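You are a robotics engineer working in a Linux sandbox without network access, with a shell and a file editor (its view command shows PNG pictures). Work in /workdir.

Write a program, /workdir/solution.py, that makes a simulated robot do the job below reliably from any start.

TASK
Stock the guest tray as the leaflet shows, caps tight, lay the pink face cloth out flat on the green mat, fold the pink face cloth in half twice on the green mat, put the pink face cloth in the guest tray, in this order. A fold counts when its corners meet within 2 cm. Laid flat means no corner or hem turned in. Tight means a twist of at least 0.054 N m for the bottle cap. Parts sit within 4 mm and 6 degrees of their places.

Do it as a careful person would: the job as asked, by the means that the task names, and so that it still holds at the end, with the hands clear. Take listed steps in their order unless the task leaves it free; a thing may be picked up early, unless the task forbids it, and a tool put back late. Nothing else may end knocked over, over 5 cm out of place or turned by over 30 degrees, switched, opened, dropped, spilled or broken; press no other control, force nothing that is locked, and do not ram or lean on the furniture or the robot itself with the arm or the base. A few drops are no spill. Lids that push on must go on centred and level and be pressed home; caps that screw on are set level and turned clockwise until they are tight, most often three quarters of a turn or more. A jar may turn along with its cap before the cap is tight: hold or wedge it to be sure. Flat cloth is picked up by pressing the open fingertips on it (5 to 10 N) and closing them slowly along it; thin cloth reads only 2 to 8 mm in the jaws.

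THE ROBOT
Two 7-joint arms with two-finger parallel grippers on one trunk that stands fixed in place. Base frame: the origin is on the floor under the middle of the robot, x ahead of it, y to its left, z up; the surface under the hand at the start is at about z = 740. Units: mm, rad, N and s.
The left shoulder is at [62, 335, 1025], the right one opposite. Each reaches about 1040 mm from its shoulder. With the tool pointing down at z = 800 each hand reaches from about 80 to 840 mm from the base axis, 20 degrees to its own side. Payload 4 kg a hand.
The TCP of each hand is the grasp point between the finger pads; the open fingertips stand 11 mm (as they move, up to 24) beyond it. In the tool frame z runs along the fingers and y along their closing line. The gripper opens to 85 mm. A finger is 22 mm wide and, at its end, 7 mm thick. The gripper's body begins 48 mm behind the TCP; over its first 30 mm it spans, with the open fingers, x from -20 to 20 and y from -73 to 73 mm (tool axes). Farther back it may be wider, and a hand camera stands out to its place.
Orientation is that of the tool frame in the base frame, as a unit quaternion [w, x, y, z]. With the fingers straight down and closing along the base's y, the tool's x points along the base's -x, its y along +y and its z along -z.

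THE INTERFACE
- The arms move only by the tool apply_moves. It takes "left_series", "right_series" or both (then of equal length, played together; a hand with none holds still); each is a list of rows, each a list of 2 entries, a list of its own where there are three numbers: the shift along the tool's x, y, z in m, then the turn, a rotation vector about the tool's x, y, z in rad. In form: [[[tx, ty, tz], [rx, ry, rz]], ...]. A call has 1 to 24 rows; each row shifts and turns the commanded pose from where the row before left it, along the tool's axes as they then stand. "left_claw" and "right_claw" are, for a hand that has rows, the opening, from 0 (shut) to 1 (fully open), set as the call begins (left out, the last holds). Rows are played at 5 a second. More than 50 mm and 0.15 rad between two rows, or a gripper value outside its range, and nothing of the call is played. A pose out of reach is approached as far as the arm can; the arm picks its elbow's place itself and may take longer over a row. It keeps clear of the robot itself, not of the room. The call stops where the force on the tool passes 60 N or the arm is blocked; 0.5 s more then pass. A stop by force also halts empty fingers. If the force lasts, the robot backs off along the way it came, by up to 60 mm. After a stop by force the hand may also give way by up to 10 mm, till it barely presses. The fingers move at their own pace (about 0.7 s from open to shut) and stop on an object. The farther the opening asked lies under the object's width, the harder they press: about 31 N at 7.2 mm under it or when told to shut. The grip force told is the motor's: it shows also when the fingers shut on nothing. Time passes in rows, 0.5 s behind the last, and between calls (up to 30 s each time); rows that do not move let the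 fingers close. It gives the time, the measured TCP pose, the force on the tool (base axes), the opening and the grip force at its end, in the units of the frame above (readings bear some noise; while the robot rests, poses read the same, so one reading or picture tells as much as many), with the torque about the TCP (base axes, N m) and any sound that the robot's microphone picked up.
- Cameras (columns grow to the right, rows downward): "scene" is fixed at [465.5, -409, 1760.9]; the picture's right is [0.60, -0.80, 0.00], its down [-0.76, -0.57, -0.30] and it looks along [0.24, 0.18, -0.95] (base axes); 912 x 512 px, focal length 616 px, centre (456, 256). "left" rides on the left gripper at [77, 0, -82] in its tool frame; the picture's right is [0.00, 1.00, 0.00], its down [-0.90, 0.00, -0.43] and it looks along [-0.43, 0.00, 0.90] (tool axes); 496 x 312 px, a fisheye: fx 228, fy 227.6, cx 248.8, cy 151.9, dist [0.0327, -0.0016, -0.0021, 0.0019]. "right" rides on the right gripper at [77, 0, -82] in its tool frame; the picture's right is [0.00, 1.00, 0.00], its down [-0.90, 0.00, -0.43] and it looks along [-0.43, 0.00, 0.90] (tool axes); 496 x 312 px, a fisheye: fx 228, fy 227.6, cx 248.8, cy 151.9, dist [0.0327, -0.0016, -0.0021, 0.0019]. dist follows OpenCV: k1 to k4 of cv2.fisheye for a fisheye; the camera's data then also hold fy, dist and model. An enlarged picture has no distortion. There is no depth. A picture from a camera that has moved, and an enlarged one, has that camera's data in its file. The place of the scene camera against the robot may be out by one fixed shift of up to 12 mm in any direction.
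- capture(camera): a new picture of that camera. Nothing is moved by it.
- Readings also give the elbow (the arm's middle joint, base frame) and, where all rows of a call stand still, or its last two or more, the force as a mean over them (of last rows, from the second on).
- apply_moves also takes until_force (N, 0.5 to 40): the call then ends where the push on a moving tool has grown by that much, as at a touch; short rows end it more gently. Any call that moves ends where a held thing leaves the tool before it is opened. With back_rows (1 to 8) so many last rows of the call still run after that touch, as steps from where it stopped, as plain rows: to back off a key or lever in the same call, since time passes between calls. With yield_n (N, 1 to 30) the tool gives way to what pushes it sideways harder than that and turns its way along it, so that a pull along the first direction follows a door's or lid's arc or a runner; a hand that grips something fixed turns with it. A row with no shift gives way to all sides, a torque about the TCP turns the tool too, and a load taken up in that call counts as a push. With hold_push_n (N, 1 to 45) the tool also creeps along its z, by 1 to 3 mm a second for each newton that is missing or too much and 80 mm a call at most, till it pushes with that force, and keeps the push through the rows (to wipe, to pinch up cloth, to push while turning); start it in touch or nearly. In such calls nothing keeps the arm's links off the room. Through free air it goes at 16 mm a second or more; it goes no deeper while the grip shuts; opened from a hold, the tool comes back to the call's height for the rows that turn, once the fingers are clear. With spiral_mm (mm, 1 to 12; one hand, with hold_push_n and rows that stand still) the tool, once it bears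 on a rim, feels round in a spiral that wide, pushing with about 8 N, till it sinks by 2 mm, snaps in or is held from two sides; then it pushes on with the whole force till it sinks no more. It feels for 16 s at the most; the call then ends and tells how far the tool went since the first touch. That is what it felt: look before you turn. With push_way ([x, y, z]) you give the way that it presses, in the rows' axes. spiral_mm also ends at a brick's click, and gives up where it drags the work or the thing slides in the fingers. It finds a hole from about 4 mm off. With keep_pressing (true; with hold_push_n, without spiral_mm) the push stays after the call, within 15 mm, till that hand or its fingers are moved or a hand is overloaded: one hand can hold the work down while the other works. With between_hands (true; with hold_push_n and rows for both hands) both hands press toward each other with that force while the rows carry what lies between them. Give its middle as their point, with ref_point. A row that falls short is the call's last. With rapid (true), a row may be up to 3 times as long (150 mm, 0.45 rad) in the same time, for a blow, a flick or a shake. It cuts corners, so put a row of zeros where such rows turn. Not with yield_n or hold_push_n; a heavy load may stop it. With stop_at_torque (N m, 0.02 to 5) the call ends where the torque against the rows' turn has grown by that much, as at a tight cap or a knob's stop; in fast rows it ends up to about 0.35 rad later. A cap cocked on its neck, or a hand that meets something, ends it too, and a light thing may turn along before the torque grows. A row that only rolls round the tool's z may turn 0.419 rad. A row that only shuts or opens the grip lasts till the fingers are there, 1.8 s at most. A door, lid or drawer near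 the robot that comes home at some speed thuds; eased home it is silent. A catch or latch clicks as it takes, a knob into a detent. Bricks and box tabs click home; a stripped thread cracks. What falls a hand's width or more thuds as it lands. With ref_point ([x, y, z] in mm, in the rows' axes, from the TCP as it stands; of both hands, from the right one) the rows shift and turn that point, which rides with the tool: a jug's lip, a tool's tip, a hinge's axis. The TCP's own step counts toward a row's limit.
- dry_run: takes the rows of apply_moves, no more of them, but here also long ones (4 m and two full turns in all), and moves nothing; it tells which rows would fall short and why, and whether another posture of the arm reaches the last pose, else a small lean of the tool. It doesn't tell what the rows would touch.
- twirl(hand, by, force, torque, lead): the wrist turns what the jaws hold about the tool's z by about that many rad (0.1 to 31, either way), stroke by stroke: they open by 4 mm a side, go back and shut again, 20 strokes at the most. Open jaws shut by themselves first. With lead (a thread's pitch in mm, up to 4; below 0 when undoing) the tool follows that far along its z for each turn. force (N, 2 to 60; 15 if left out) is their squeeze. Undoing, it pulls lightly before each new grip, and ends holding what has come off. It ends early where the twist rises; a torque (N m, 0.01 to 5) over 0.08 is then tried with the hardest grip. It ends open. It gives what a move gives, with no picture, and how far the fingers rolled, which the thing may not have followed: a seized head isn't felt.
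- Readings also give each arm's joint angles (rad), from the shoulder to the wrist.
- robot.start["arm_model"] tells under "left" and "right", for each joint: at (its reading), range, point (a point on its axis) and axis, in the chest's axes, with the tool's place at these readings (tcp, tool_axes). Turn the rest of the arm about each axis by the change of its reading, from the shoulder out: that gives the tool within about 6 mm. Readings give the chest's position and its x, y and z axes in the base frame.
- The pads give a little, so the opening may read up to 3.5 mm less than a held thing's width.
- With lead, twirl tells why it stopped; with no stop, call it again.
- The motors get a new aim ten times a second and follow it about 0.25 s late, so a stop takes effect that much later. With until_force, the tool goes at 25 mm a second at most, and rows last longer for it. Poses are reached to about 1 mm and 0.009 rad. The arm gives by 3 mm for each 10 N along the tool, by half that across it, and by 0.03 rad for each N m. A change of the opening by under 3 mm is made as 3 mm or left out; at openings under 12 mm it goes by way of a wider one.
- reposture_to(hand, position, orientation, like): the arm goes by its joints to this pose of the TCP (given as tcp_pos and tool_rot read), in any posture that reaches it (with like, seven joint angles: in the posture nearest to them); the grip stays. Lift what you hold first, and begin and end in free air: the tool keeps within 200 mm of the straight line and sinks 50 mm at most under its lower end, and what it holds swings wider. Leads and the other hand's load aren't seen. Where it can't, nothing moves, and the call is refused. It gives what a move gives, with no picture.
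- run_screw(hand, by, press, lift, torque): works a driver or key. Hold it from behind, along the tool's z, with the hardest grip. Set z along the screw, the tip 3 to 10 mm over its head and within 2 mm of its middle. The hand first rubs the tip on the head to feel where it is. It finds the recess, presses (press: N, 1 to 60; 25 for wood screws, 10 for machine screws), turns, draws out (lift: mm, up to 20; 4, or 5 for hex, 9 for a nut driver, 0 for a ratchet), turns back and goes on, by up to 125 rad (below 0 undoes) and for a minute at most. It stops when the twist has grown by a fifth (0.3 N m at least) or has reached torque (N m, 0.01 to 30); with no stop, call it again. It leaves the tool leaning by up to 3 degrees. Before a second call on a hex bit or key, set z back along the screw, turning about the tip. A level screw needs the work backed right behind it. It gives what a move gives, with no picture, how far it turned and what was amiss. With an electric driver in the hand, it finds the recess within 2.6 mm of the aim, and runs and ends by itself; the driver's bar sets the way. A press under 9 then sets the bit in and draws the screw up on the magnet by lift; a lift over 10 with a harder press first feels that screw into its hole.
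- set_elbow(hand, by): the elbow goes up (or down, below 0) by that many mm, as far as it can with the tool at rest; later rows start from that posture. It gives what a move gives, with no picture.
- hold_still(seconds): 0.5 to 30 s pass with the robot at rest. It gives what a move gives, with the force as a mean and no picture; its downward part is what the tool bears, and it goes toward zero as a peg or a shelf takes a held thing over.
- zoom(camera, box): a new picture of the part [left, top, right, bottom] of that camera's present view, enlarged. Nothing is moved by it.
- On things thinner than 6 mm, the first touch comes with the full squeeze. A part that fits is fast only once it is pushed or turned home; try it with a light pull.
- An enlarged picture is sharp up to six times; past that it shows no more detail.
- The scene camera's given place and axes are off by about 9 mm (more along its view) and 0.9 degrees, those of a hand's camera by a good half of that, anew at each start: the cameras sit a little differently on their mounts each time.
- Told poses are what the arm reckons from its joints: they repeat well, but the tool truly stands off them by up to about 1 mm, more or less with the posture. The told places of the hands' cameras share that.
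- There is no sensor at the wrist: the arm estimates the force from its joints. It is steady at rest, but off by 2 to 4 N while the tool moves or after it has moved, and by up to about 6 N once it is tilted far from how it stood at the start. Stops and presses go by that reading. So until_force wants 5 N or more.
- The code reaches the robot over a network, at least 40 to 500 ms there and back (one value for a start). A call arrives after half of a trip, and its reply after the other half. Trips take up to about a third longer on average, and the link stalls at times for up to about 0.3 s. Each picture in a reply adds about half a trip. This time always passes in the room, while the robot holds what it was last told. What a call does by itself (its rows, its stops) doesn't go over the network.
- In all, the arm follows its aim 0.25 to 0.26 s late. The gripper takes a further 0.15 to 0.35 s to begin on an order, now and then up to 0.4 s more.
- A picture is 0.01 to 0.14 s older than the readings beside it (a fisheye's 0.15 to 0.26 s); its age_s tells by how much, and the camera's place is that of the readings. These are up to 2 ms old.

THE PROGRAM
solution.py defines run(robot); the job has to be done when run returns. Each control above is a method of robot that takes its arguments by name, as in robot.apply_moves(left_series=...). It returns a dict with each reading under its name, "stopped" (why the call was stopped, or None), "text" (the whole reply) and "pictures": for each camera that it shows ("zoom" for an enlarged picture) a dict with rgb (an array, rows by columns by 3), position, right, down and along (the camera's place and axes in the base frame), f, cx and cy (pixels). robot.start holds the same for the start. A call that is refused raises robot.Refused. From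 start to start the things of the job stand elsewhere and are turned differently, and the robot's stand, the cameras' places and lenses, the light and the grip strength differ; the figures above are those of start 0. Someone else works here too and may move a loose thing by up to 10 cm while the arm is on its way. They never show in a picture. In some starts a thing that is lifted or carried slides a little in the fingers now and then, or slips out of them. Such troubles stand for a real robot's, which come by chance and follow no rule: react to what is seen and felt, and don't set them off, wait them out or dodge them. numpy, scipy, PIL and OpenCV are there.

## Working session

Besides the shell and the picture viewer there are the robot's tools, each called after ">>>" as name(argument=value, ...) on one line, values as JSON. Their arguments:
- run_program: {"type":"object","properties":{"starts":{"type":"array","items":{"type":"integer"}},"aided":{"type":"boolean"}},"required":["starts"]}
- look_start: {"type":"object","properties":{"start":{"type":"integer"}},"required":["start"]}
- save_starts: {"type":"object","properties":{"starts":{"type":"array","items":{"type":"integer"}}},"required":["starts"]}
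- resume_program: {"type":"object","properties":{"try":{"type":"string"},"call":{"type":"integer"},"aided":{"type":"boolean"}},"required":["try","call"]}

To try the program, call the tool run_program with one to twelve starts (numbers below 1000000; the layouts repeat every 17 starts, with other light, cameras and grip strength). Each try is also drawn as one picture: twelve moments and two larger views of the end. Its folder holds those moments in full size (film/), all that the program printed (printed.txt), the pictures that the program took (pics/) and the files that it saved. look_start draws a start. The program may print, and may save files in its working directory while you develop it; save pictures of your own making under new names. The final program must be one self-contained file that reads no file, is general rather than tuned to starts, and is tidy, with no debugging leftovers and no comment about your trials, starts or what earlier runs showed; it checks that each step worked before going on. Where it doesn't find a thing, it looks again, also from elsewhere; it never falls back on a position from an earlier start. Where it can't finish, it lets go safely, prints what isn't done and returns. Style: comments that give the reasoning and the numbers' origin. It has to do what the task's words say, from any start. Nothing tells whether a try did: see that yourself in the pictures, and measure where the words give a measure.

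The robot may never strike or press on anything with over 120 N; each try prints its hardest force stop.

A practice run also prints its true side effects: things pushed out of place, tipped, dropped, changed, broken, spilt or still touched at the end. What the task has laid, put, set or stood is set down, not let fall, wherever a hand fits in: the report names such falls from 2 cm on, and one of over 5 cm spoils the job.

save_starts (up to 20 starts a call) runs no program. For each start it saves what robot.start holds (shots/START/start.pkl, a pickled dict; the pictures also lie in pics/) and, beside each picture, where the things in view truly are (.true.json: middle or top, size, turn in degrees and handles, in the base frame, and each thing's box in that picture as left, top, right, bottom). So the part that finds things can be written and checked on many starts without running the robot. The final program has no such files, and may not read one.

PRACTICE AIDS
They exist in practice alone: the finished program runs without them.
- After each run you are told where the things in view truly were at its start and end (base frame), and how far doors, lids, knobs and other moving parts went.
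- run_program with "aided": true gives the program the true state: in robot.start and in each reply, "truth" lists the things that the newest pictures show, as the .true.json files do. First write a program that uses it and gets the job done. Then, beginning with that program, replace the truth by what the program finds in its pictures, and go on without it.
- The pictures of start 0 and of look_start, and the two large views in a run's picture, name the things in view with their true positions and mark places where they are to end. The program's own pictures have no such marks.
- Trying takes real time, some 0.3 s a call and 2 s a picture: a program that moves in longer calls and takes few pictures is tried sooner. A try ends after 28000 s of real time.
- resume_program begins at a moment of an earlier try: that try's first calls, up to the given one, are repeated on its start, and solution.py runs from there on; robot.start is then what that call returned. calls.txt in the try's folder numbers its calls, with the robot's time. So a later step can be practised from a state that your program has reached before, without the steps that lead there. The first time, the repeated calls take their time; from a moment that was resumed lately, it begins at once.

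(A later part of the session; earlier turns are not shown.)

```bash
cd /workdir; ls; ls dev; wc -l dev/m*.py; cat dev/x.sh dev/v.sh; cat dev/e_pat.py
```

```text
dev
dev_bak1
dev_bak2
dev_bak3
dev_bak4
pics
runs
shots
solution.py
start0
base0.py
cm.sh
e1.py
e_fold.py
e_pat.py
e_snag.py
e_stock1.py
e_stow.py
e_stow2.py
last.sh
lib.py
m1_motion.py
m2_vision.py
m2b_find.py
m2c_shape.py
m3_room.py
m4_stock.py
m5_cloth.py
m6_run.py
m9_dev.py
mont.py
ortho.py
sl.sh
sn.sh
st.py
states.py
v.sh
x.sh
x_cloth.py
xl.sh
zm.sh
   286 dev/m1_motion.py
   180 dev/m2_vision.py
   238 dev/m2b_find.py
    97 dev/m2c_shape.py
   345 dev/m3_room.py
   435 dev/m4_stock.py
   414 dev/m5_cloth.py
    38 dev/m6_run.py
    99 dev/m9_dev.py
    15 dev/mont.py
  2147 total
cd /workdir/dev; cat m1_motion.py m2_vision.py m2b_find.py m2c_shape.py m3_room.py m4_stock.py m5_cloth.py m6_run.py m9_dev.py states.py e1.py > ../solution.py; python3 -c "exec(open(\"../solution.py\").read())" && echo built
#!/bin/bash
cd /workdir/dev; (echo "VAR=$2"; cat $1) > e1.py; bash x.sh
def report(w, tag):
    shape = w.see(w.room.tray.at(INSIDE), 180.0, 360.0, FLOOR + 12)
    c = true_corners(); c = c[np.argsort(c[:, 2])]; d = np.linalg.norm(c[:, None, :2] - c[:, :2], axis=2)
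    log('X', tag, c, 'spread', d.max(), 'top', TRUTH['pink face cloth'][0]['top_z'])
    return shape, c
def side_pic(w, c):
    w.travel('right', pose(c[0, :2] + 10 * unit(c[0, :2] - w.room.tray.at(INSIDE)), TABLE + 110, w.yaws('right', c[0], heading(c[0, :2] - w.room.tray.at(INSIDE)), 360)[0]), 85)
    w.arms.stay(['right']); v = w.eyes.close_up('right', c[0], 60, FLOOR + 15); _n[0] += 1; cv2.imwrite(f'v{_n[0]:03d}_snap.png', v.rgb[..., ::-1])
def run(robot):
    w, _ = revive(robot); a = w.arms; w.done = {'stock'}
    LIMIT[0] = robot.start['clock'] + 300
    a.aim['right'] = pose((0, 0), 0, a.wrist_yaw('right')); a.resync('right'); a.resync('left'); a.adrift = set()
    try:
        w.overview()
        if VAR == 0: w.square_soap()
        shape, c = report(w, 'before')
        corner = c[:, :2].mean(0); out = unit(corner - shape.middle)
        yaw = w.yaws('right', corner, heading(out))[0]
        if VAR == 0:
            for inside, force in ((22, 3), (22, 7), (50, 7), (90, 7)):
                p = pose(corner - inside * out, FLOOR + 18, yaw)
                w.travel('right', shifted(p, z=35), 0)
                a.go('right', p, 25, until_force=8); a.stay(['right'], 4, hold_push_n=force); log('X at', a.measured('right')[2] - FLOOR)
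                a.go('right', shifted(a.aim['right'], z=45), 60)
                shape, c = report(w, f'pat {inside} {force}')
    except Trouble as e: print(e)
```

```bash
cd /workdir; cat dev/m4_stock.py
```

```text
# ---------------------------------------------------------------- stocking the tray

BOTTLES = ('lotion', 'shampoo')     # the lotion stands in the shampoo's way to its well
# How far above a part's foot the shut fingertips go: clear of the tray's rim at the wells,
# and on a cap clear of the bottle's shoulder.
GRIP_AT = {'shampoo': 27.0, 'lotion': 27.0, 'soap': 12.0, 'cap': 4.0}
CAP_ON = FLOOR + 64.5               # the foot of a cap that rests on its neck, as felt


class Stocker(Worker):
    """Everything that the right hand does at the tray."""

    def __init__(self, robot):
        super().__init__(robot)
        self.done = set()       # the task's steps that are behind us
        self.seated, self.capped = set(), set()
        self.loose = {}         # kind: [(xy, level of its foot)]
        self.tray_home = None   # where the tray stood before it was first moved

    def overview(self, turn=0.0, height=180.0):
        """Brings the tray and its loose parts up to date, and returns the view."""
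        room = self.room
        for _ in range(5):
            old = room.tray
            view = self.over_tray(arm_heading('right', old.middle) + turn, height, height - 10)
            if not self.place_tray(view):
                turn = wrap(turn + 50, 200)
                self.over_tray(arm_heading('right', old.middle) + turn, 300)
                tray, score = find_tray(self.eyes.capture('right'), old.middle)
                if score > 0.45:
                    room.tray = Tray(tray.middle, old.yaw + wrap(tray.yaw - old.yaw, 180))
            elif dist(old.middle, room.tray.middle) < 25:
                break
        else:
            raise Trouble('the tray is no longer to be seen')
        tray = room.tray
        room.standing = [(tray.well(kind), PARTS[kind][0] / 2, CAP_ON + 17 if kind in self.capped
                          else FLOOR + PARTS[kind][1]) for kind in self.seated]
        for kind, (width, tall, _) in PARTS.items():
            self.loose[kind] = []
            for xy in [] if kind in self.seated else find_parts(view, kind, tray.middle, height - 10):
                foot = FLOOR if tray.outside(xy) < 0 else TABLE
                xy = view.lifted(xy, FLOOR + tall, foot + tall)
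                if all(dist(xy, other) > radius + 8 for other, radius, _ in room.standing):
                    self.loose[kind].append((xy, foot))
                    room.standing.append((xy, width / 2, foot + tall))
        log({k: [tray.local(p).round().tolist() for p, _ in v] for k, v in self.loose.items() if v})  #DEV
        return view

    def locate(self, kind):
        """A loose part of this kind, sought from ever higher and from other sides."""
        for turn, height in ((0, 180), (90, 200), (-90, 270), (45, 330)):
            self.overview(turn, height)
            if self.loose[kind]:
                return self.loose[kind][0]
        return None

    # ---- moving the tray

    def nearest_stand(self, fits):
        """Of the poses that fit and that the tray can slide to, the nearest to its first one, or None."""
        room, now = self.room, self.room.tray
        heap = room.heap[::5] if room.heap is not None else np.zeros((1, 2))
        pile = min(20.0, now.outside(heap).min())
        wall = min(6.0, room.wall[1] - (now.corners() @ room.wall[0]).max())
        brink = min(12.0, room.brink[1] - (now.corners() @ room.brink[0]).max())

        def free(tray):
            corners = tray.corners()
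            return ((corners @ room.wall[0]).max() <= room.wall[1] - wall + 0.5
                    and (corners @ room.brink[0]).max() <= room.brink[1] - brink + 0.5
                    and tray.outside(heap).min() >= pile - 0.5)

        shifts = np.arange(-240.0, 241, 10)
        moves = np.array([(x, y, turn) for x in shifts for y in shifts for turn in range(-48, 49, 8)])
        home = self.tray_home or now
        away = np.linalg.norm(now.middle + moves[:, :2] - home.middle, axis=1) + 1.5 * np.abs(wrap(now.yaw + moves[:, 2] - home.yaw))
        for x, y, turn in moves[np.argsort(away)]:
            way_there = [Tray(now.middle + share * np.array([x, y]), now.yaw + share * turn)
                         for share in (1.0, 0.7, 0.35)]
            if free(way_there[0]) and fits(way_there[0]) and all(map(free, way_there[1:])):
                return way_there[0]
        return None

    def fits_stocking(self, tray, spare=0.0):
        """The wrist must turn right round over both bottles; the camera stands out by 106."""
        normal, offset = self.room.wall
        wells = [tray.well(kind) for kind in WELLS]
        return (all(offset - xy @ normal > 118 + spare for xy in wells[:2])
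                and offset - wells[2] @ normal > 80 + spare
                and all(295 + spare < dist(xy, SHOULDER['right'][:2]) < 680 for xy in wells))

    def fits_folding(self, tray, spare=0.0):
        """The tray must keep off the flat cloth, and its bottles off the hands that fold it."""
        bed = self.room.bed
        frame = spin(heading(self.room.mat[0][0]))
        nearest = (self.room.hems - bed) @ frame[:, 0] - 2 * HALF

        def off_cloth(points):
            off = (points - bed) @ frame
            return np.linalg.norm(off - np.clip(off, (nearest, -HALF), HALF), axis=1).min()

        corners = tray.corners()
        rim = np.vstack(np.linspace(corners, np.roll(corners, 1, 0), 14))
        return (off_cloth(rim) > 22 + spare
                and off_cloth(np.array([tray.well(kind) for kind in BOTTLES])) > 85 + spare)

    def make_room(self, fits):
        """Slides the tray as little as will make it fit."""
        for _ in range(3):
            if fits(self.room.tray):
                return
            goal = self.nearest_stand(lambda tray: fits(tray, 8.0))
            if goal is None:
                break
            self.tray_home = self.tray_home or self.room.tray
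            self.slide_tray(goal)
        if not fits(self.room.tray, -12.0):
            raise Trouble('the tray could not be moved out of the way')

    def slide_tray(self, goal):
        """Pinches the rim where the hand has most room and draws the tray along."""
        arms, room, tray = self.arms, self.room, self.room.tray
        turn = wrap(goal.yaw - tray.yaw)
        log('slide', goal.middle - tray.middle, turn)  #DEV
        spots = [((x, side * (TRAY_HALF[1] - 2.5)), 0) for x in range(-30, 101, 13) for side in (-1, 1)]
        spots += [((TRAY_HALF[0] - 2.5, y), 90) for y in range(-60, 61, 15)]
        parts = [place for place, _, _ in room.standing]
        best = (-np.inf, None, None)
        for spot, along in spots:
            for yaw in self.yaws('right', tray.at(spot), tray.yaw + along):
                first, last = pose(tray.at(spot), FLOOR + 4, yaw), pose(goal.at(spot), FLOOR + 4, yaw + turn)
                if reachable('right', first) and reachable('right', last):
                    free = min(room.clearance(first, 24.0), room.clearance(last, 24.0, parts), 14.0)
                    # Drawn along a line through its middle, the tray twists least in the fingers.
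                    lever = abs(perp(unit(goal.middle - tray.middle)) @ (first[:2] - tray.middle))
                    best = max(best, (free - 0.03 * lever, first, last), key=lambda b: b[0])
        _, first, last = best
        if first is None:
            raise Trouble('there is no room to take hold of the tray')
        self.travel('right', shifted(first, z=30), opening=24)
        touched = arms.go('right', first, 25, until_force=8)
        if not touched:
            arms.stay(['right'], opening=0)
            if 2 < arms.width('right') < 10:        # the rim is 5 thick
                arms.go('right', last, 50)
            arms.stay(['right'], opening=24)
        arms.go('right', shifted(arms.aim['right'], z=self.OVER - FLOOR), 150)
        shift = dist(arms.aim['right'][:2], last[:2])
        room.tray = goal if shift < 5 else tray
        self.overview()

    def restore_tray(self):
        """Slides the tray back if it was moved, as far as the folded cloth leaves room."""
        for _ in range(2):
            home, tray = self.tray_home or self.room.tray, self.room.tray
            shift, turn = home.middle - 4 * self.room.wall[0] - tray.middle, wrap(home.yaw - tray.yaw)
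            stands = [Tray(tray.middle + share * shift, tray.yaw + share * turn) for share in np.linspace(1, 0, 11)]
            goal = next((stand for stand in stands if stand.outside(self.room.heap).min() > 35), tray)
            if dist(goal.middle, tray.middle) < 20 and abs(goal.yaw - tray.yaw) < 10:
                return
            self.slide_tray(goal)

    # ---- the parts

    def hover(self, xy, top, yaw, opening):
        """A close picture of the spot between the open fingers, from just over it."""
        self.travel('right', pose(xy - 25 * way(yaw), max(top + 25, CAP_ON + 25), yaw), opening=opening)
        self.arms.stay(['right'])
        return self.eyes.close_up('right', xy, 38.0, top)

    def sight(self, kind, xy, foot, yaw):
        width, tall, _ = PARTS[kind]
        view = self.hover(xy, foot + tall, yaw, width + 15)
        found = [p for p in find_parts(view, kind, xy, 34.0, foot + tall) if dist(p, xy) < 12]
        log(' sight', kind, found[0] - xy if found else None)  #DEV
        return found[0] if found else None

    def finger_room(self, p, opening):
        """The gap between the fingertips' corners and the tray's rim or its block of wells."""
        corners = [(x, side * (opening / 2 + y)) for x in (-11, 11) for y in (0, 7) for side in (-1, 1)]
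        points, tray = p[:2] + np.array(corners) @ spin(p[3]).T, self.room.tray
        if p[2] > RIM + 2:
            return 50.0
        if tray.outside(p[:2]) > 0:
            return tray.outside(points).min()
        return min(-5 - tray.outside(points).max(), tray.local(points)[:, 0].min() + 55)

    def grip_yaw(self, kind, xy, foot, goal):
        """A yaw with room both to take the part and to put it down unturned."""
        room, opening = self.room, PARTS[kind][0] + 15

        def merit(yaw):
            first, last = pose(xy, foot + GRIP_AT[kind], yaw), pose(goal, goal[2] + GRIP_AT[kind], yaw)
            if not (reachable('right', first) and reachable('right', last)):
                return -1000.0
            free = min(room.clearance(first, opening, [xy]), self.finger_room(first, opening),
                       room.clearance(last, opening - 6, [xy, goal[:2]]), 6.0)
            across = abs(wrap(yaw - room.tray.yaw - 90, 180))   # across the row of wells is best
            return free - 0.02 * across - 0.002 * abs(yaw - arm_heading('right', xy))

        return max(self.yaws('right', xy, room.tray.yaw + 90, 15.0), key=merit)

    def take(self, kind, xy, foot, yaw):
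        """Looks once more, then grips the part. Returns the hand's pose, or None."""
        arms, width = self.arms, PARTS[kind][0]
        xy = self.sight(kind, xy, foot, yaw)
        if xy is None:
            return None
        grip = pose(xy, foot + GRIP_AT[kind], yaw)
        level = foot + PARTS[kind][1] + 8
        arms.go('right', [pose(xy, arms.aim['right'][2] - 5, yaw), pose(xy, level, yaw)], 150)
        if not arms.go('right', grip, 25, until_force=8):
            self.settle('right', grip)
            arms.stay(['right'], opening=0)
            if self.holds(kind):
                return grip
        self.leave(width + 15)
        return None

    def holds(self, kind):
        return -4 < self.arms.width('right') - PARTS[kind][0] < 2

    def leave(self, opening):
        arms = self.arms
        arms.stay(['right'], opening=opening)
        arms.go('right', shifted(arms.aim['right'], z=max(CAP_ON + 30 - arms.aim['right'][2], 10)), 150)

    def carry(self, kind, first, last, rise):
        """Takes a part to this far over its place, as low as the way allows: it may slip."""
        room, radius, but = self.room, PARTS[kind][0] / 2, [first[:2], last[:2]]
        rim = 0 if room.tray.outside(first[:2]) < 0 else RIM + 6 + GRIP_AT[kind]
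        lowest = max(last[2] + rise, first[2] + 15, rim)
        for z in lowest + np.array([0, 6, 16, 30, 50, 80]):
            path = [shifted(p, z=z - p[2]) for p in (first, last)]
            line = np.linspace(*path, 25)
            load = room.gaps(line[:, :3] + (0, 0, radius - GRIP_AT[kind] - 6), np.full(25, radius), but)
            if load.min() > 1 and min(room.clearance(p, 2 * radius, but) for p in line) > 2:
                break
        over = shifted(last, z=rise)
        if self.arms.go('right', path + [over], 130):
            return False
        self.settle('right', over)
        return self.holds(kind)

    def lower(self, goal):
        """Lowers the part till it bears; feels for the way in if that is too early."""
        arms = self.arms
        arms.go('right', shifted(goal, z=-2.5), 10, until_force=6)
        if arms.measured('right')[2] > goal[2] + 3:
            arms.stay(['right'], 3, hold_push_n=8, spiral_mm=3)
        log(' lowered', arms.measured('right') - goal)  #DEV
        return arms.measured('right')[2] < goal[2] + 3

    def put_back(self, kind, first):
        """Stands a part down again where it was taken."""
        arms = self.arms
        arms.go('right', shifted(arms.aim['right'], z=10), 60)
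        if self.holds(kind) and self.carry(kind, arms.aim['right'].copy(), first, 15):
            arms.go('right', shifted(first, z=-2.5), 12, until_force=6)
        self.leave(PARTS[kind][0] + 15)

    def in_well(self, kind):
        well = self.room.tray.well(kind)
        for yaw in self.yaws('right', well, self.room.tray.yaw + 90, 90.0)[:2]:
            xy = self.sight(kind, well, FLOOR, yaw)
            if xy is not None and dist(xy, well) < 5:
                return xy
        return None

    def seat(self, kind):
        """Stands a bottle or the soap in its well."""
        room = self.room
        for _ in range(5):
            found = self.locate(kind)
            self.make_room(self.fits_stocking)
            if not found:
                break
            xy, foot = self.loose[kind][0] if self.loose[kind] else found
            well = room.tray.well(kind)
            if dist(xy, well) > 5:
                yaw = self.grip_yaw(kind, xy, foot, at_level(well, FLOOR))
                well = find_well(self.hover(well, BLOCK, yaw, PARTS[kind][0] + 15), well, WELLS[kind][1], 6.0)
                first = None if well is None else self.take(kind, xy, foot, yaw)
                if first is None:
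                    continue
                last = pose(well, FLOOR + GRIP_AT[kind], yaw)
                if not (self.carry(kind, first, last, 14) and self.lower(last)):
                    self.put_back(kind, first)
                    continue
                self.leave(PARTS[kind][0] + 8)
            if self.in_well(kind) is not None:
                self.seated.add(kind)
                return
        raise Trouble(f'the {kind} is not in its well')

    def square_soap(self):
        """Turns the soap in its well till its word runs along the tray, as it did when it came."""
        arms, tray, (width, tall, _) = self.arms, self.room.tray, PARTS['soap']
        well, opening, level = tray.well('soap'), width + 8, FLOOR + 14     # the open tips stay over the rim
        yaw = max(self.yaws('right', well, tray.yaw + 90),
                  key=lambda y: min(self.room.clearance(pose(well, level, y), opening, [well]), 6.0))
        for _ in range(8):
            view = self.hover(well, FLOOR + tall, yaw, opening)
            found = find_parts(view, 'soap', well, 34.0)
            off = wrap(find_lettering(view, found[0]) - tray.yaw, 180) if found else 0.0
            log(' soap off', off)  #DEV
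            if abs(off) < 3:
                return
            grip = pose(found[0], level, yaw + np.clip(off, -15, 15))       # the bottle beside it leaves this much room
            arms.go('right', [shifted(grip, z=arms.aim['right'][2] - 5 - level), shifted(grip, z=18)], 150)
            if not arms.go('right', grip, 25, until_force=8):
                self.settle('right', grip)
                arms.stay(['right'], opening=0)
                arms.go('right', pose(grip, level, yaw))
            self.leave(opening)

    def cap(self, kind):
        """Sets a cap on the bottle and screws it tight."""
        for _ in range(4):
            found = self.locate('cap')
            self.make_room(self.fits_stocking)
            if not found:
                break
            xy, foot = self.loose['cap'][0] if self.loose['cap'] else found
            well = self.room.tray.well(kind)
            yaw = self.grip_yaw('cap', xy, foot, at_level(well, CAP_ON))
            neck = self.sight(kind, well, FLOOR, yaw)
            first = None if neck is None else self.take('cap', xy, foot, yaw)
            if first is None:
                continue
            last = pose(neck, CAP_ON + GRIP_AT['cap'], yaw)
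            if not (self.carry('cap', first, last, 12) and self.lower(last)):
                self.put_back('cap', first)
                continue
            self.arms.stay(['right'], opening=34)
            self.capped.add(kind)
            if self.tighten(kind, neck):
                return
            # A cap that did not go down has not caught the thread: it comes off for a new try.
            self.capped.discard(kind)
            held = self.take('cap', neck, CAP_ON, yaw)
            if held is not None:
                self.put_back('cap', first)
        raise Trouble(f'the cap of the {kind} is not on tight')

    def inspect(self, kind, xy):
        """Winds the wrist back over a capped bottle, looking from four sides.

        Returns the cap's place, the height of its top and the label's heading (or None), if it sees a cap.
        """
        arms, ahead = self.arms, arm_heading('right', xy)
        arms.go('right', [shifted(arms.aim['right'], z=20), pose(xy, CAP_ON + 28, arms.aim['right'][3])], 120)
        views = []
        for turn in (-130, -40, 50, 140):
            arms.go('right', pose(xy, CAP_ON + 28, ahead + turn))
            arms.stay(['right'])
            views.append(self.eyes.close_up('right', xy, 42.0, FLOOR + 50))
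        level = CAP_ON + 15
        seen = [(view, find_circle(view, xy, level, PARTS['cap'][2], 7.0)) for view in views]
        seen = [(view, spot) for view, spot in seen if spot is not None]
        if len(seen) < 2:
            return None
        cap = least_squares(lambda c: np.concatenate([view.lifted(spot, level, c[2]) - c[:2] for view, spot in seen]),
                            [*xy, level], loss='soft_l1', f_scale=0.3).x
        # The bottle's axis as each view has it cancels most of what is left of the camera's error.
        label = find_label([(view, view.lifted(spot, level, CAP_ON + 13)) for view, spot in seen], kind)
        log(' inspect', len(seen), cap - (*xy, 0), label, [(t['yaw'], t['centre'][2], t['tilt']) for k, v in TRUTH.items() if 'bottle' in k for t in v if dist(t['centre'][:2], xy) < 9])  #DEV
        return cap[:2], cap[2], label

    def tighten(self, kind, xy):
        """Screws the cap down under a press till it sinks no more and the bottle turns along.

        The press holds the bottle: its foot takes some 0.008 N m for each newton, so 11 N give
        0.09 N m, well over the 0.054 asked. The bottle is then turned on till its label faces as
        in the leaflet.
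        """
        arms, home, stroke = self.arms, self.room.tray.yaw - 90, 275.0
        state, tight = self.inspect(kind, xy), False
        rest = state and state[1]
        for count in range(7):
            if state is None:
                break
            xy, top, label = state
            owed = 0 if label is None else (label - home) % 360
            if (tight and not 3.5 < owed < 355) or (count == 3 and top > rest - 1.8):
                break
            grip = pose(xy, CAP_ON + 5.5 + top - rest, arms.aim['right'][3])
            arms.go('right', grip, 80)
            self.settle('right', grip)
            arms.stay(['right'], opening=0)
            # The cap slides through the fingers at about 0.7 times the grip force.
            press = 5.0 if tight else float(np.clip(0.58 * arms.now['right_grip_force'], 11, 16))
            arms.stay(['right'], 4, hold_push_n=press, keep_pressing=True)
            arms.screw('right', min(owed - 1, stroke) if tight else stroke, press)
            arms.stay(['right'], opening=34)
            state = self.inspect(kind, xy)
            # While the thread runs, a stroke takes the cap down by 2.3.
            tight = tight or (state is not None and top - 1.2 < state[1] < rest - 1.8)
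        return tight

    def stock(self):
        for kind in BOTTLES:
            if kind not in self.seated:
                self.seat(kind)
        for kind in BOTTLES:
            if kind not in self.capped:
                self.cap(kind)
        self.seat('soap')
        self.square_soap()
        self.done.add('stock')

    def check_stock(self):
        """Makes sure that the capped bottles and the soap still stand in their wells."""
        amiss, tray = set(WELLS), self.room.tray
        # The caps' tops are clearest with the camera over the wells' end.
        for yaw in sorted(self.yaws('right', tray.middle, tray.yaw, 45.0), key=lambda y: abs(wrap(y - tray.yaw - 180)))[:4]:
            view = self.overview(yaw - arm_heading('right', tray.middle))
            for kind in WELLS:
                well = self.room.tray.well(kind)
                top, level = ('cap', CAP_ON + 15) if kind in BOTTLES else (kind, None)
                if any(dist(xy, well) < 5 for xy in find_parts(view, top, well, 30.0, level)):
                    amiss.discard(kind)
            log('amiss', amiss)  #DEV
            if not amiss:
                return
        self.done.discard('stock')
        if amiss != {'soap'}:
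            raise Trouble(f'the {" and the ".join(sorted(amiss))} left its well')
        self.seated.discard('soap')
        self.seat('soap')
        self.square_soap()
        self.done.add('stock')
```

```bash
cd /workdir; cat dev/m1_motion.py; cat dev/m6_run.py; cat dev/m9_dev.py
```

```text
import cv2
import numpy as np
from scipy import ndimage
from scipy.optimize import least_squares
from scipy.spatial.transform import Rotation

# Lengths are in mm and angles in degrees, all in the base frame.

# ---------------------------------------------------------------- geometry

HANDS = ('left', 'right')
TABLE = 740.0       # the counter's height, as the task gives it; contacts are felt, not assumed
SHOULDER = {'left': np.array([60.0, 330.0, 1025.0]), 'right': np.array([60.0, -330.0, 1025.0])}
TIP = 24.0          # the shut fingertips stand this far beyond the TCP
WRIST = 309.5       # wrist centre behind the TCP, from arm_model
REACH = (290.0, 718.0)  # shoulder to wrist; the links allow 244 to 735, the ends are kept spare


def unit(v):
    return np.asarray(v, float) / (np.linalg.norm(v) + 1e-12)


def way(angle):
    return np.array([np.cos(np.radians(angle)), np.sin(np.radians(angle))])


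def heading(v):
    return float(np.degrees(np.arctan2(v[1], v[0])))


def wrap(angle, period=360.0):
    return (angle + period / 2) % period - period / 2


def perp(v):
    """The vector turned a quarter turn anticlockwise."""
    return np.array([-v[1], v[0]])


def spin(angle):
    return np.column_stack([way(angle), perp(way(angle))])


def dist(a, b):
    return float(np.linalg.norm(np.asarray(a, float) - b))


def pose(xy, z, yaw, lean=(0.0, 0.0)):
    """A hand's pose as six numbers that can be blended linearly.

    xy and z place the shut fingertips. yaw is the heading of the camera's side of the hand; it
    is never wrapped, so a blend cannot cross the wrist's end stop, which lies where the camera
    points back along the arm. lean tips the fingers from straight down toward its direction.
    """
    return np.array([xy[0], xy[1], z, yaw, lean[0], lean[1]], float)


def shifted(p, xy=(0.0, 0.0), z=0.0):
    return p + np.array([xy[0], xy[1], z, 0.0, 0.0, 0.0])


def axes(p):
    lean = Rotation.from_rotvec(np.radians([p[5], -p[4], 0.0])).as_matrix()
    c, s = way(p[3])
    return lean @ np.array([[c, s, 0.0], [s, -c, 0.0], [0.0, 0.0, -1.0]])


def tcp(p):
    return p[:3] - TIP * axes(p)[:, 2]


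def pose_of(position, matrix, near_yaw):
    z = matrix[:, 2]
    lean = unit(z[:2]) * np.degrees(np.arctan2(np.hypot(z[0], z[1]), -z[2]))
    upright = Rotation.from_rotvec(np.radians([-lean[1], lean[0], 0.0])).as_matrix() @ matrix
    tip = position + TIP * z
    return pose(tip, tip[2], near_yaw + wrap(heading(upright[:, 0]) - near_yaw), lean)


def tip_rise(opening):
    """How far the tips draw back as the jaws open: they swing on 57 mm links, 13 mm in all."""
    return 56.9 - np.sqrt(57.15 ** 2 - (opening / 2 - 5.2) ** 2)


def touching(p, opening):
    """The pose moved so that the lowest edges of the open fingertips are where its point was."""
    x, _, z = axes(p).T
    return p + np.append(z * tip_rise(opening) + x * 11 * np.clip(x[2] / 0.1, -1, 1), np.zeros(3))


def hand_balls(p, opening):
    """Balls (centres, radii) that wrap the hand, measured from pictures of it."""
    half = opening / 2
    balls = [(0, 0, -75, 30), (84, 0, -98, 22), (55, 0, -115, 15),      # palm, camera, its stalk
             (-40, 0, -92, 22), (-40, 0, -118, 22), (0, 0, -310, 55)]   # box on the back, wrist
    balls += [(0, 0, z, 41) for z in range(-115, -290, -40)]
    for side in (-1, 1):
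        balls += [(0, side * (half + 3), 10 - tip_rise(opening), 12),
                  (0, side * (half + 8), -15 - tip_rise(opening), 16),
                  (0, side * (30 + 0.5 * half), -52, 25), (0, side * 42, -82, 25),
                  (57, side * 24, -152, 28)]                            # sensor head
    balls = np.array(balls, float)
    return tcp(p) + balls[:, :3] @ axes(p).T, balls[:, 3]


def hand_gap(a, b, opening=40.0):
    (ca, ra), (cb, rb) = hand_balls(a, opening), hand_balls(b, opening)
    return float((np.linalg.norm(ca[:, None] - cb, axis=2) - ra[:, None] - rb).min())


def arm_heading(hand, p):
    return heading(p[:2] - SHOULDER[hand][:2])


def wrist(p):
    return p[:3] - (TIP + WRIST) * axes(p)[:, 2]


def stretch(hand, p):
    return dist(wrist(p), SHOULDER[hand])


def arm_gap(left, right):
    """How far, seen from above, either wrist keeps from the line of the other arm."""
    gaps = []
    for own, other, shoulder in ((left, right, SHOULDER['right']), (right, left, SHOULDER['left'])):
        arm, point = (wrist(other) - shoulder)[:2], (wrist(own) - shoulder)[:2]
        gaps.append(dist(point, arm * np.clip(point @ arm / (arm @ arm), 0, 1)))
    return min(gaps)


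def reachable(hand, p):
    return (REACH[0] <= stretch(hand, p) <= REACH[1]
            and abs(p[3] - arm_heading(hand, p)) <= 150)    # the wrist's stop is at 175


def leaned(hand, p):
    """The pose, leaning outward along the arm just as much as its reach asks."""
    p = p.copy()
    for _ in range(70):
        if stretch(hand, p) <= REACH[1]:
            break
        p[4:] += way(arm_heading(hand, p))
    return p


# ---------------------------------------------------------------- moving

class Trouble(Exception):
    """A step cannot be done; the text tells which."""


class Arms:
    """Plays absolute poses as the relative rows that apply_moves takes."""

    ROW_TIME, ROW_SHIFT, ROW_TURN, ROWS = 0.2, 48.0, 0.145, 24   # just inside the limits

    def __init__(self, robot):
        self.robot = robot
        self.now = robot.start
        self.aim = {h: pose((0, 0), 0, self.wrist_yaw(h)) for h in HANDS}
        self.aim = {h: self.measured(h) for h in HANDS}
        self.adrift = set()     # hands whose commanded pose is only roughly known after a contact
        self.wall = (way(-90), 590.0)   # normal and offset; taken to be close until it is seen
        self.topped = None      # where the right elbow was when it was last raised

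    def wrist_yaw(self, hand):
        """The yaw to within a fraction of a turn, from the last joint, to fix its winding."""
        last = np.degrees(self.now[hand + '_joint angles'][6])
        return arm_heading(hand, self.now[hand + '_tcp_pos']) + (last if hand == 'right' else -last)

    def measured(self, hand):
        w, x, y, z = self.now[hand + '_tool_rot']
        return pose_of(np.array(self.now[hand + '_tcp_pos'], float),
                       Rotation.from_quat([x, y, z, w]).as_matrix(), self.aim[hand][3])

    def width(self, hand):
        return self.now[hand + '_gripper_width']

    def force(self, hand):
        return np.array(self.now.get(hand + '_mean force', self.now[hand + '_force']), float)

    def call(self, name, **args):
        self.now = getattr(self.robot, name)(**args)
        trace(self, name, args)  #DEV
        return self.now

    def resync(self, hand):
        self.aim[hand] = self.measured(hand)

    def mind_elbow(self, goal):
        """Raises the right elbow if the next move might take it to the wall, of which the arm knows nothing.

        The elbow is 72 thick. It drifts to the right by 0.8 for each degree of an anticlockwise
        roll, and follows the hand by about half.
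        """
        normal, offset = self.wall
        step, elbow = goal - self.aim['right'], self.now['right_elbow']
        drift = 0.9 * max(step[3], 0) + 0.6 * max(normal @ step[:2], 0) + 0.15 * np.linalg.norm(step[:3]) + dist(step[4:], 0)
        if offset - normal @ elbow[:2] < 100 + drift and (self.topped is None or dist(elbow, self.topped) > 25):
            self.topped = self.call('set_elbow', hand='right', by=150)['right_elbow']

    def play(self, tracks, opening=None, **options):
        """Plays lists of poses, one a row. Returns why the motion ended early, or None."""
        count = len(next(iter(tracks.values())))
        calls = -(-count // self.ROWS)
        if 'right' in tracks:
            yaws = [self.aim['right'][3]] + [p[3] for p in tracks['right']]
            calls = max(calls, int(np.ceil(np.maximum(np.diff(yaws), 0).sum() / 95)))
        for part in np.array_split(np.arange(count), calls):
            args = dict(options)
            if 'right' in tracks and not options:
                self.mind_elbow(tracks['right'][part[-1]])
            for hand, track in tracks.items():
                rows, last = [], self.aim[hand]
                for p in (track[i] for i in part):
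                    turn = Rotation.from_matrix(axes(last).T @ axes(p)).as_rotvec()
                    shift = axes(last).T @ (tcp(p) - tcp(last)) / 1000
                    rows.append([shift.tolist(), turn.tolist()])
                    last = p
                args[hand + '_series'] = rows
                if opening is not None:
                    args[hand + '_claw'] = min(1.0, opening / 85.0)
            reply = self.call('apply_moves', **args)
            short = any(dist(self.measured(h)[:4], track[part[-1]][:4]) > 5 for h, track in tracks.items())
            cut = reply['stopped'] or ('out of reach' if short and 'out of reach' in reply['text'] else None)
            for hand, track in tracks.items():
                self.aim[hand] = track[part[-1]].copy()
                pushed = bool(cut) or 'hold_push_n' in options or 'yield_n' in options
                moved = dist(track[0][:3], track[part[-1]][:3]) > 5
                if pushed or (hand in self.adrift and moved):
                    self.resync(hand)
                    (self.adrift.add if pushed else self.adrift.discard)(hand)
            if cut:
                return cut
        return None

    def glide(self, paths, speed=220.0, opening=None, **options):
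        """Moves hands together through their waypoints, easing in and out."""
        knots = {h: np.vstack([self.aim[h], np.atleast_2d(path)]) for h, path in paths.items()}
        legs = np.full(len(next(iter(knots.values()))) - 1, 1e-6)       # rows for each leg
        for k in knots.values():
            for i, (a, b) in enumerate(zip(k[:-1], k[1:])):
                turn = np.radians(np.hypot(b[3] - a[3], dist(a[4:], b[4:])))
                shift = dist(a[:3], b[:3])
                legs[i] = max(legs[i], shift / (speed * self.ROW_TIME), turn / self.ROW_TURN,
                              (shift + TIP * turn) / self.ROW_SHIFT)
        marks = np.concatenate([[0.0], np.cumsum(legs)])
        count = int(np.ceil(marks[-1])) + (2 if marks[-1] > 1 else 0)
        while True:
            pace = np.minimum(1.0, np.minimum(np.arange(count) + 1, count - np.arange(count)) / 2.5)
            at = np.cumsum(pace) / pace.sum() * marks[-1]
            tracks = {h: np.column_stack([np.interp(at, marks, k[:, i]) for i in range(6)])
                      for h, k in knots.items()}
            if all(self.fits(self.aim[h], track) for h, track in tracks.items()):
                return self.play(tracks, opening, **options)
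            count += 1

    def fits(self, last, track):
        for p in track:
            turn = Rotation.from_matrix(axes(last).T @ axes(p)).magnitude()
            if turn > self.ROW_TURN + 0.003 or dist(tcp(p), tcp(last)) > self.ROW_SHIFT + 1:
                return False
            last = p
        return True

    def go(self, hand, path, speed=220.0, opening=None, **options):
        return self.glide({hand: path}, speed, opening, **options)

    def stay(self, hands, rows=1, opening=None, **options):
        """Rows without motion: for the fingers, a press, or a steady force reading."""
        return self.play({h: [self.aim[h]] * rows for h in hands}, opening, **options)

    def screw(self, hand, by, press):
        """Turns a hand clockwise about its own axis under a steady press.

        Rows of more than about 8 degrees would be made up by swinging the elbow.
        """
        count = int(np.ceil(by / 8.0))
        for part in np.array_split(np.arange(count), -(-count // self.ROWS)):
            rows = [[[0, 0, 0], [0, 0, np.radians(by) / count]]] * len(part)
            reply = self.call('apply_moves', **{hand + '_series': rows}, hold_push_n=press, keep_pressing=True)
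            self.aim[hand][3] -= by * len(part) / count / (2 if reply['stopped'] else 1)
            self.resync(hand)
            if reply['stopped']:
                break


# ---------------------------------------------------------------- the job

STEPS = {'stock': 'stocking the tray', 'flat': 'laying the cloth flat',
         'fold': 'folding the cloth', 'stow': 'putting the cloth in the tray'}


def let_go_safely(worker):
    """Lowers whatever a hand still holds till it bears, opens, and lifts the hand clear."""
    arms = worker.arms
    for hand in HANDS:
        arms.resync(hand)
        if arms.now[hand + '_grip_force'] > 5 and arms.width(hand) > 0.5:
            arms.go(hand, shifted(arms.aim[hand], z=TABLE + 10 - arms.aim[hand][2]), 25, until_force=6)
        arms.stay([hand], 3, opening=arms.width(hand) + 15)
        arms.go(hand, leaned(hand, shifted(arms.aim[hand], z=max(Worker.OVER + 40 - arms.aim[hand][2], 0))), 100)


def run(robot):
    worker = Folder(robot)
    try:
        worker.survey()
        worker.stock()
        try:
            worker.do_cloth()
        except (Trouble, robot.Refused) as trouble:
            # The work on the cloth can begin anew from however it lies.
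            print(f'Starting again on the cloth: {trouble}.')
            let_go_safely(worker)
            worker.do_cloth()
        worker.check_stock()
        worker.park('right')
        print('Done.')
    except (Trouble, robot.Refused) as trouble:
        undone = [text for step, text in STEPS.items() if step not in worker.done]
        print(f'Stopped: {trouble}. Not done: {", ".join(undone) or "the last check"}.')
        let_go_safely(worker)

# ---------------------------------------------------------------- development only
import time
T0 = time.time(); LIMIT = [1700]
def log(*a):
    def f(x):
        if isinstance(x, np.ndarray): return str(np.round(x, 1).tolist())
        if isinstance(x, float): return f'{x:.2f}'
        return str(x)
    open('log.txt', 'a').write(' '.join(f(x) for x in a) + '\n')
def trace(s, name, args):
    r = s.now
    if r['clock'] > LIMIT[0]: LIMIT[0] += 25; raise Trouble('time limit of development')
    extra = [l[:170] for l in r['text'].split('\n') if not l.startswith(('left_', 'right_', 'chest', 'clock', 'left joints', 'right joints', 'stops so far', 'hardest press'))]
    hs = [h for h in HANDS if h + '_series' in args or args.get('hand') == h] or ['right']
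    opt = {k: v for k, v in args.items() if 'series' not in k and 'claw' not in k and k != 'hand'}
    for h in hs:
        open('trace.txt', 'a').write(f"[{time.time()-T0:.0f}/{r['clock']}] {name[:5]} {h[0]} {np.round(s.measured(h),1).tolist()} F {r[h+'_force']} Tz {r[h+'_torque'][2]} w {r[h+'_gripper_width']} {r[h+'_grip_force']} E {np.round(r[h+'_elbow']).astype(int).tolist()} {opt or ''} {extra if extra and h==hs[0] else ''}\n")
    if extra: log('  !', r['clock'], extra)
def truth(r, name):
    return [t for t in r.get('truth', []) if t['name'] == name]
_sc = []
def peek(robot, p=(630, -115, 760), half=220, tag=''):
    if not _sc: _sc.append(robot.start.get('pictures', {}).get('scene') or robot.capture(camera='scene')['pictures']['scene'])
    c = _sc[0]
    d = np.array(p, float) - c['position']; z = d @ c['along']
    u = c['cx'] + c['f'] * (d @ c['right']) / z; v = c['cy'] + c['f'] * (d @ c['down']) / z; k = c['f'] * half / z
    r = robot.zoom(camera='scene', box=[int(max(0, u - k)), int(max(0, v - k * .8)), int(min(912, u + k)), int(min(512, v + k * .8))])
    for t in truth(r, 'pink face cloth'):
        log('cloth', tag, t['own_corners'], t['top_z'], t['lies_open'])
        return np.array(t['own_corners'])
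TRUTH = {}
CLOTH = []
def note_truth(r):
    TRUTH.clear()
    for t in r.get('truth', []): TRUTH.setdefault(t['name'], []).append(t)
    for t in truth(r, 'pink face cloth') if CLOTH else []: log('  true', t['own_corners'], t['top_z'], t['lies_open'])
_n = [0]
def draw(plan, tag, lines=(), dots=(), text=''):
    k = max(1, int(round(480 / plan.rgb.shape[0])))
    im = np.clip(plan.rgb * (130 / max(30, plan.grey[plan.seen].mean() if plan.seen.any() else 30)), 0, 255).astype(np.uint8)
    im = cv2.resize(im, None, fx=k, fy=k)
    px = lambda p: np.round((plan.index(p) + .5) * k - .5).astype(np.int32)
    cols = [(0, 255, 255), (255, 255, 0), (255, 0, 0), (0, 0, 255)]
    for i, l in enumerate(lines): cv2.polylines(im, [px(np.array(l))], True, cols[i % 4], 1)
    for i, ds in enumerate(dots):
        for d in ds: cv2.circle(im, tuple(px(d[:2]).tolist()), 4 + 2 * i, cols[(i + 1) % 4], 1)
    im = np.ascontiguousarray(im.transpose(1, 0, 2)[::-1, ::-1])
    _n[0] += 1
    cv2.putText(im, f'{_n[0]} {tag} {text}', (3, 26), 0, .45, (255, 255, 255), 1)
    cv2.imwrite(f'v{_n[0]:03d}_{tag}.png', im[..., ::-1])
def true_corners():
    return np.array(TRUTH['pink face cloth'][0]['own_corners']) if 'pink face cloth' in TRUTH else np.zeros((4, 3))
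def keep(shape, tag='k'):
    import pickle
    pickle.dump((dict(shape.plan.view.picture), shape.plan.view.place, shape.plan.view.axes, shape.plan.origin, shape.plan.rgb.shape, shape.plan.z, true_corners()), open(f'{tag}{_n[0]:03d}.pkl', 'wb'))
def spy(w):
    if 'truth' not in w.arms.now and 'truth' not in w.arms.robot.start: return np.zeros((4, 3))
    if not _sc: _sc.append(w.arms.robot.capture(camera='scene')['pictures']['scene'])
    c = _sc[0]
    d = np.array((*w.room.bed, 760), float) - c['position']; z = d @ c['along']
    u = c['cx'] + c['f'] * (d @ c['right']) / z; v = c['cy'] + c['f'] * (d @ c['down']) / z; k = c['f'] * 230 / z
    note_truth(w.arms.robot.zoom(camera='scene', box=[int(max(0, u - k)), int(max(0, v - k * .9)), int(min(912, u + k)), int(min(512, v + k * .9))]))
    return true_corners()
def show(w, shape):
    c = true_corners()
    hems = shape.hems()
    draw(shape.plan, 'cloth', [shape.outline] + [[a.xy, b.xy] for _, a, b in hems[:1]], [[k.xy for k in shape.corners()], c], ' '.join(f'{h[0]:.2f}' for h in hems[:4])); keep(shape)
    if c.any():
        c = c[np.argsort(c[:, 2])]; d = np.linalg.norm(c[:, None, :2] - c[:, :2], axis=2)
        log('C', w.arms.now['clock'], np.round(c[0]), np.round(c[1:] - c[0]), 'spread', d.max())
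def mark(w, tag, shape=None):
    import pickle
    log('MARK', tag, w.arms.now['clock'])
    a = w.arms
    st = dict(room={k: (('T', v.middle, v.yaw) if isinstance(v, Tray) else v) for k, v in w.room.__dict__.items()}, fix=w.eyes.fix, aim=a.aim, adrift=a.adrift, wall=a.wall, topped=a.topped,
              seated=w.seated, capped=w.capped, home=w.tray_home and (w.tray_home.middle, w.tray_home.yaw), clock=a.now['clock'], outline=shape and shape.outline[::3], z=shape and shape.plan.z)
    if st['room']['heap'] is not None: st['room']['heap'] = st['room']['heap'][::4]
    pickle.dump(st, open(f"mark_{tag}_{a.now['clock']:.0f}.pkl", 'wb'))
def revive(robot):
    import pickle, base64, types
    sts = pickle.loads(base64.b64decode(STATES))
    st = min(sts, key=lambda s: abs(s['clock'] - robot.start['clock']) + dist(tcp(s['aim']['right']), robot.start['right_tcp_pos']))
    w = Folder(robot); a = w.arms
    w.room.__dict__.update({k: (Tray(v[1], v[2]) if isinstance(v, tuple) and isinstance(v[0], str) else v) for k, v in st['room'].items()})
    w.eyes.fix, a.aim, a.adrift, a.wall, a.topped, w.seated, w.capped = (st[k] for k in ('fix', 'aim', 'adrift', 'wall', 'topped', 'seated', 'capped'))
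    w.tray_home = st['home'] and Tray(*st['home'])
    log('revived', st['clock'], robot.start['clock'])
    return w, (None if st['outline'] is None else Shape(types.SimpleNamespace(z=st['z']), st['outline']))
ORD = []
def rel(w, stage, shape):
    c = true_corners()
    if not c.any(): return
    if stage == 0:
        box = shape.box(w.ahead()); ORD[:] = [int(np.argmin(np.linalg.norm(c[:, :2] - box[i], axis=1))) for i in (2, 3, 0, 1)]; return
    c = c[ORD]; lead = getattr(w, 'lead', 90) if stage == 3 else 90; F = np.column_stack([way(lead), way(lead - 90)])
    d = np.linalg.norm(c[:, None, :2] - c[:, :2], axis=2)
    if stage == 1: log('X F1 L', (c[1] - c[0])[:2], 'R', (c[2] - c[3])[:2])
    else: log('X', stage, np.round((c[1:, :2] - c[0, :2]) @ F).astype(int).tolist(), 'z', (c[:, 2] - 740).astype(int).tolist(), 'spread', round(d.max()))
```

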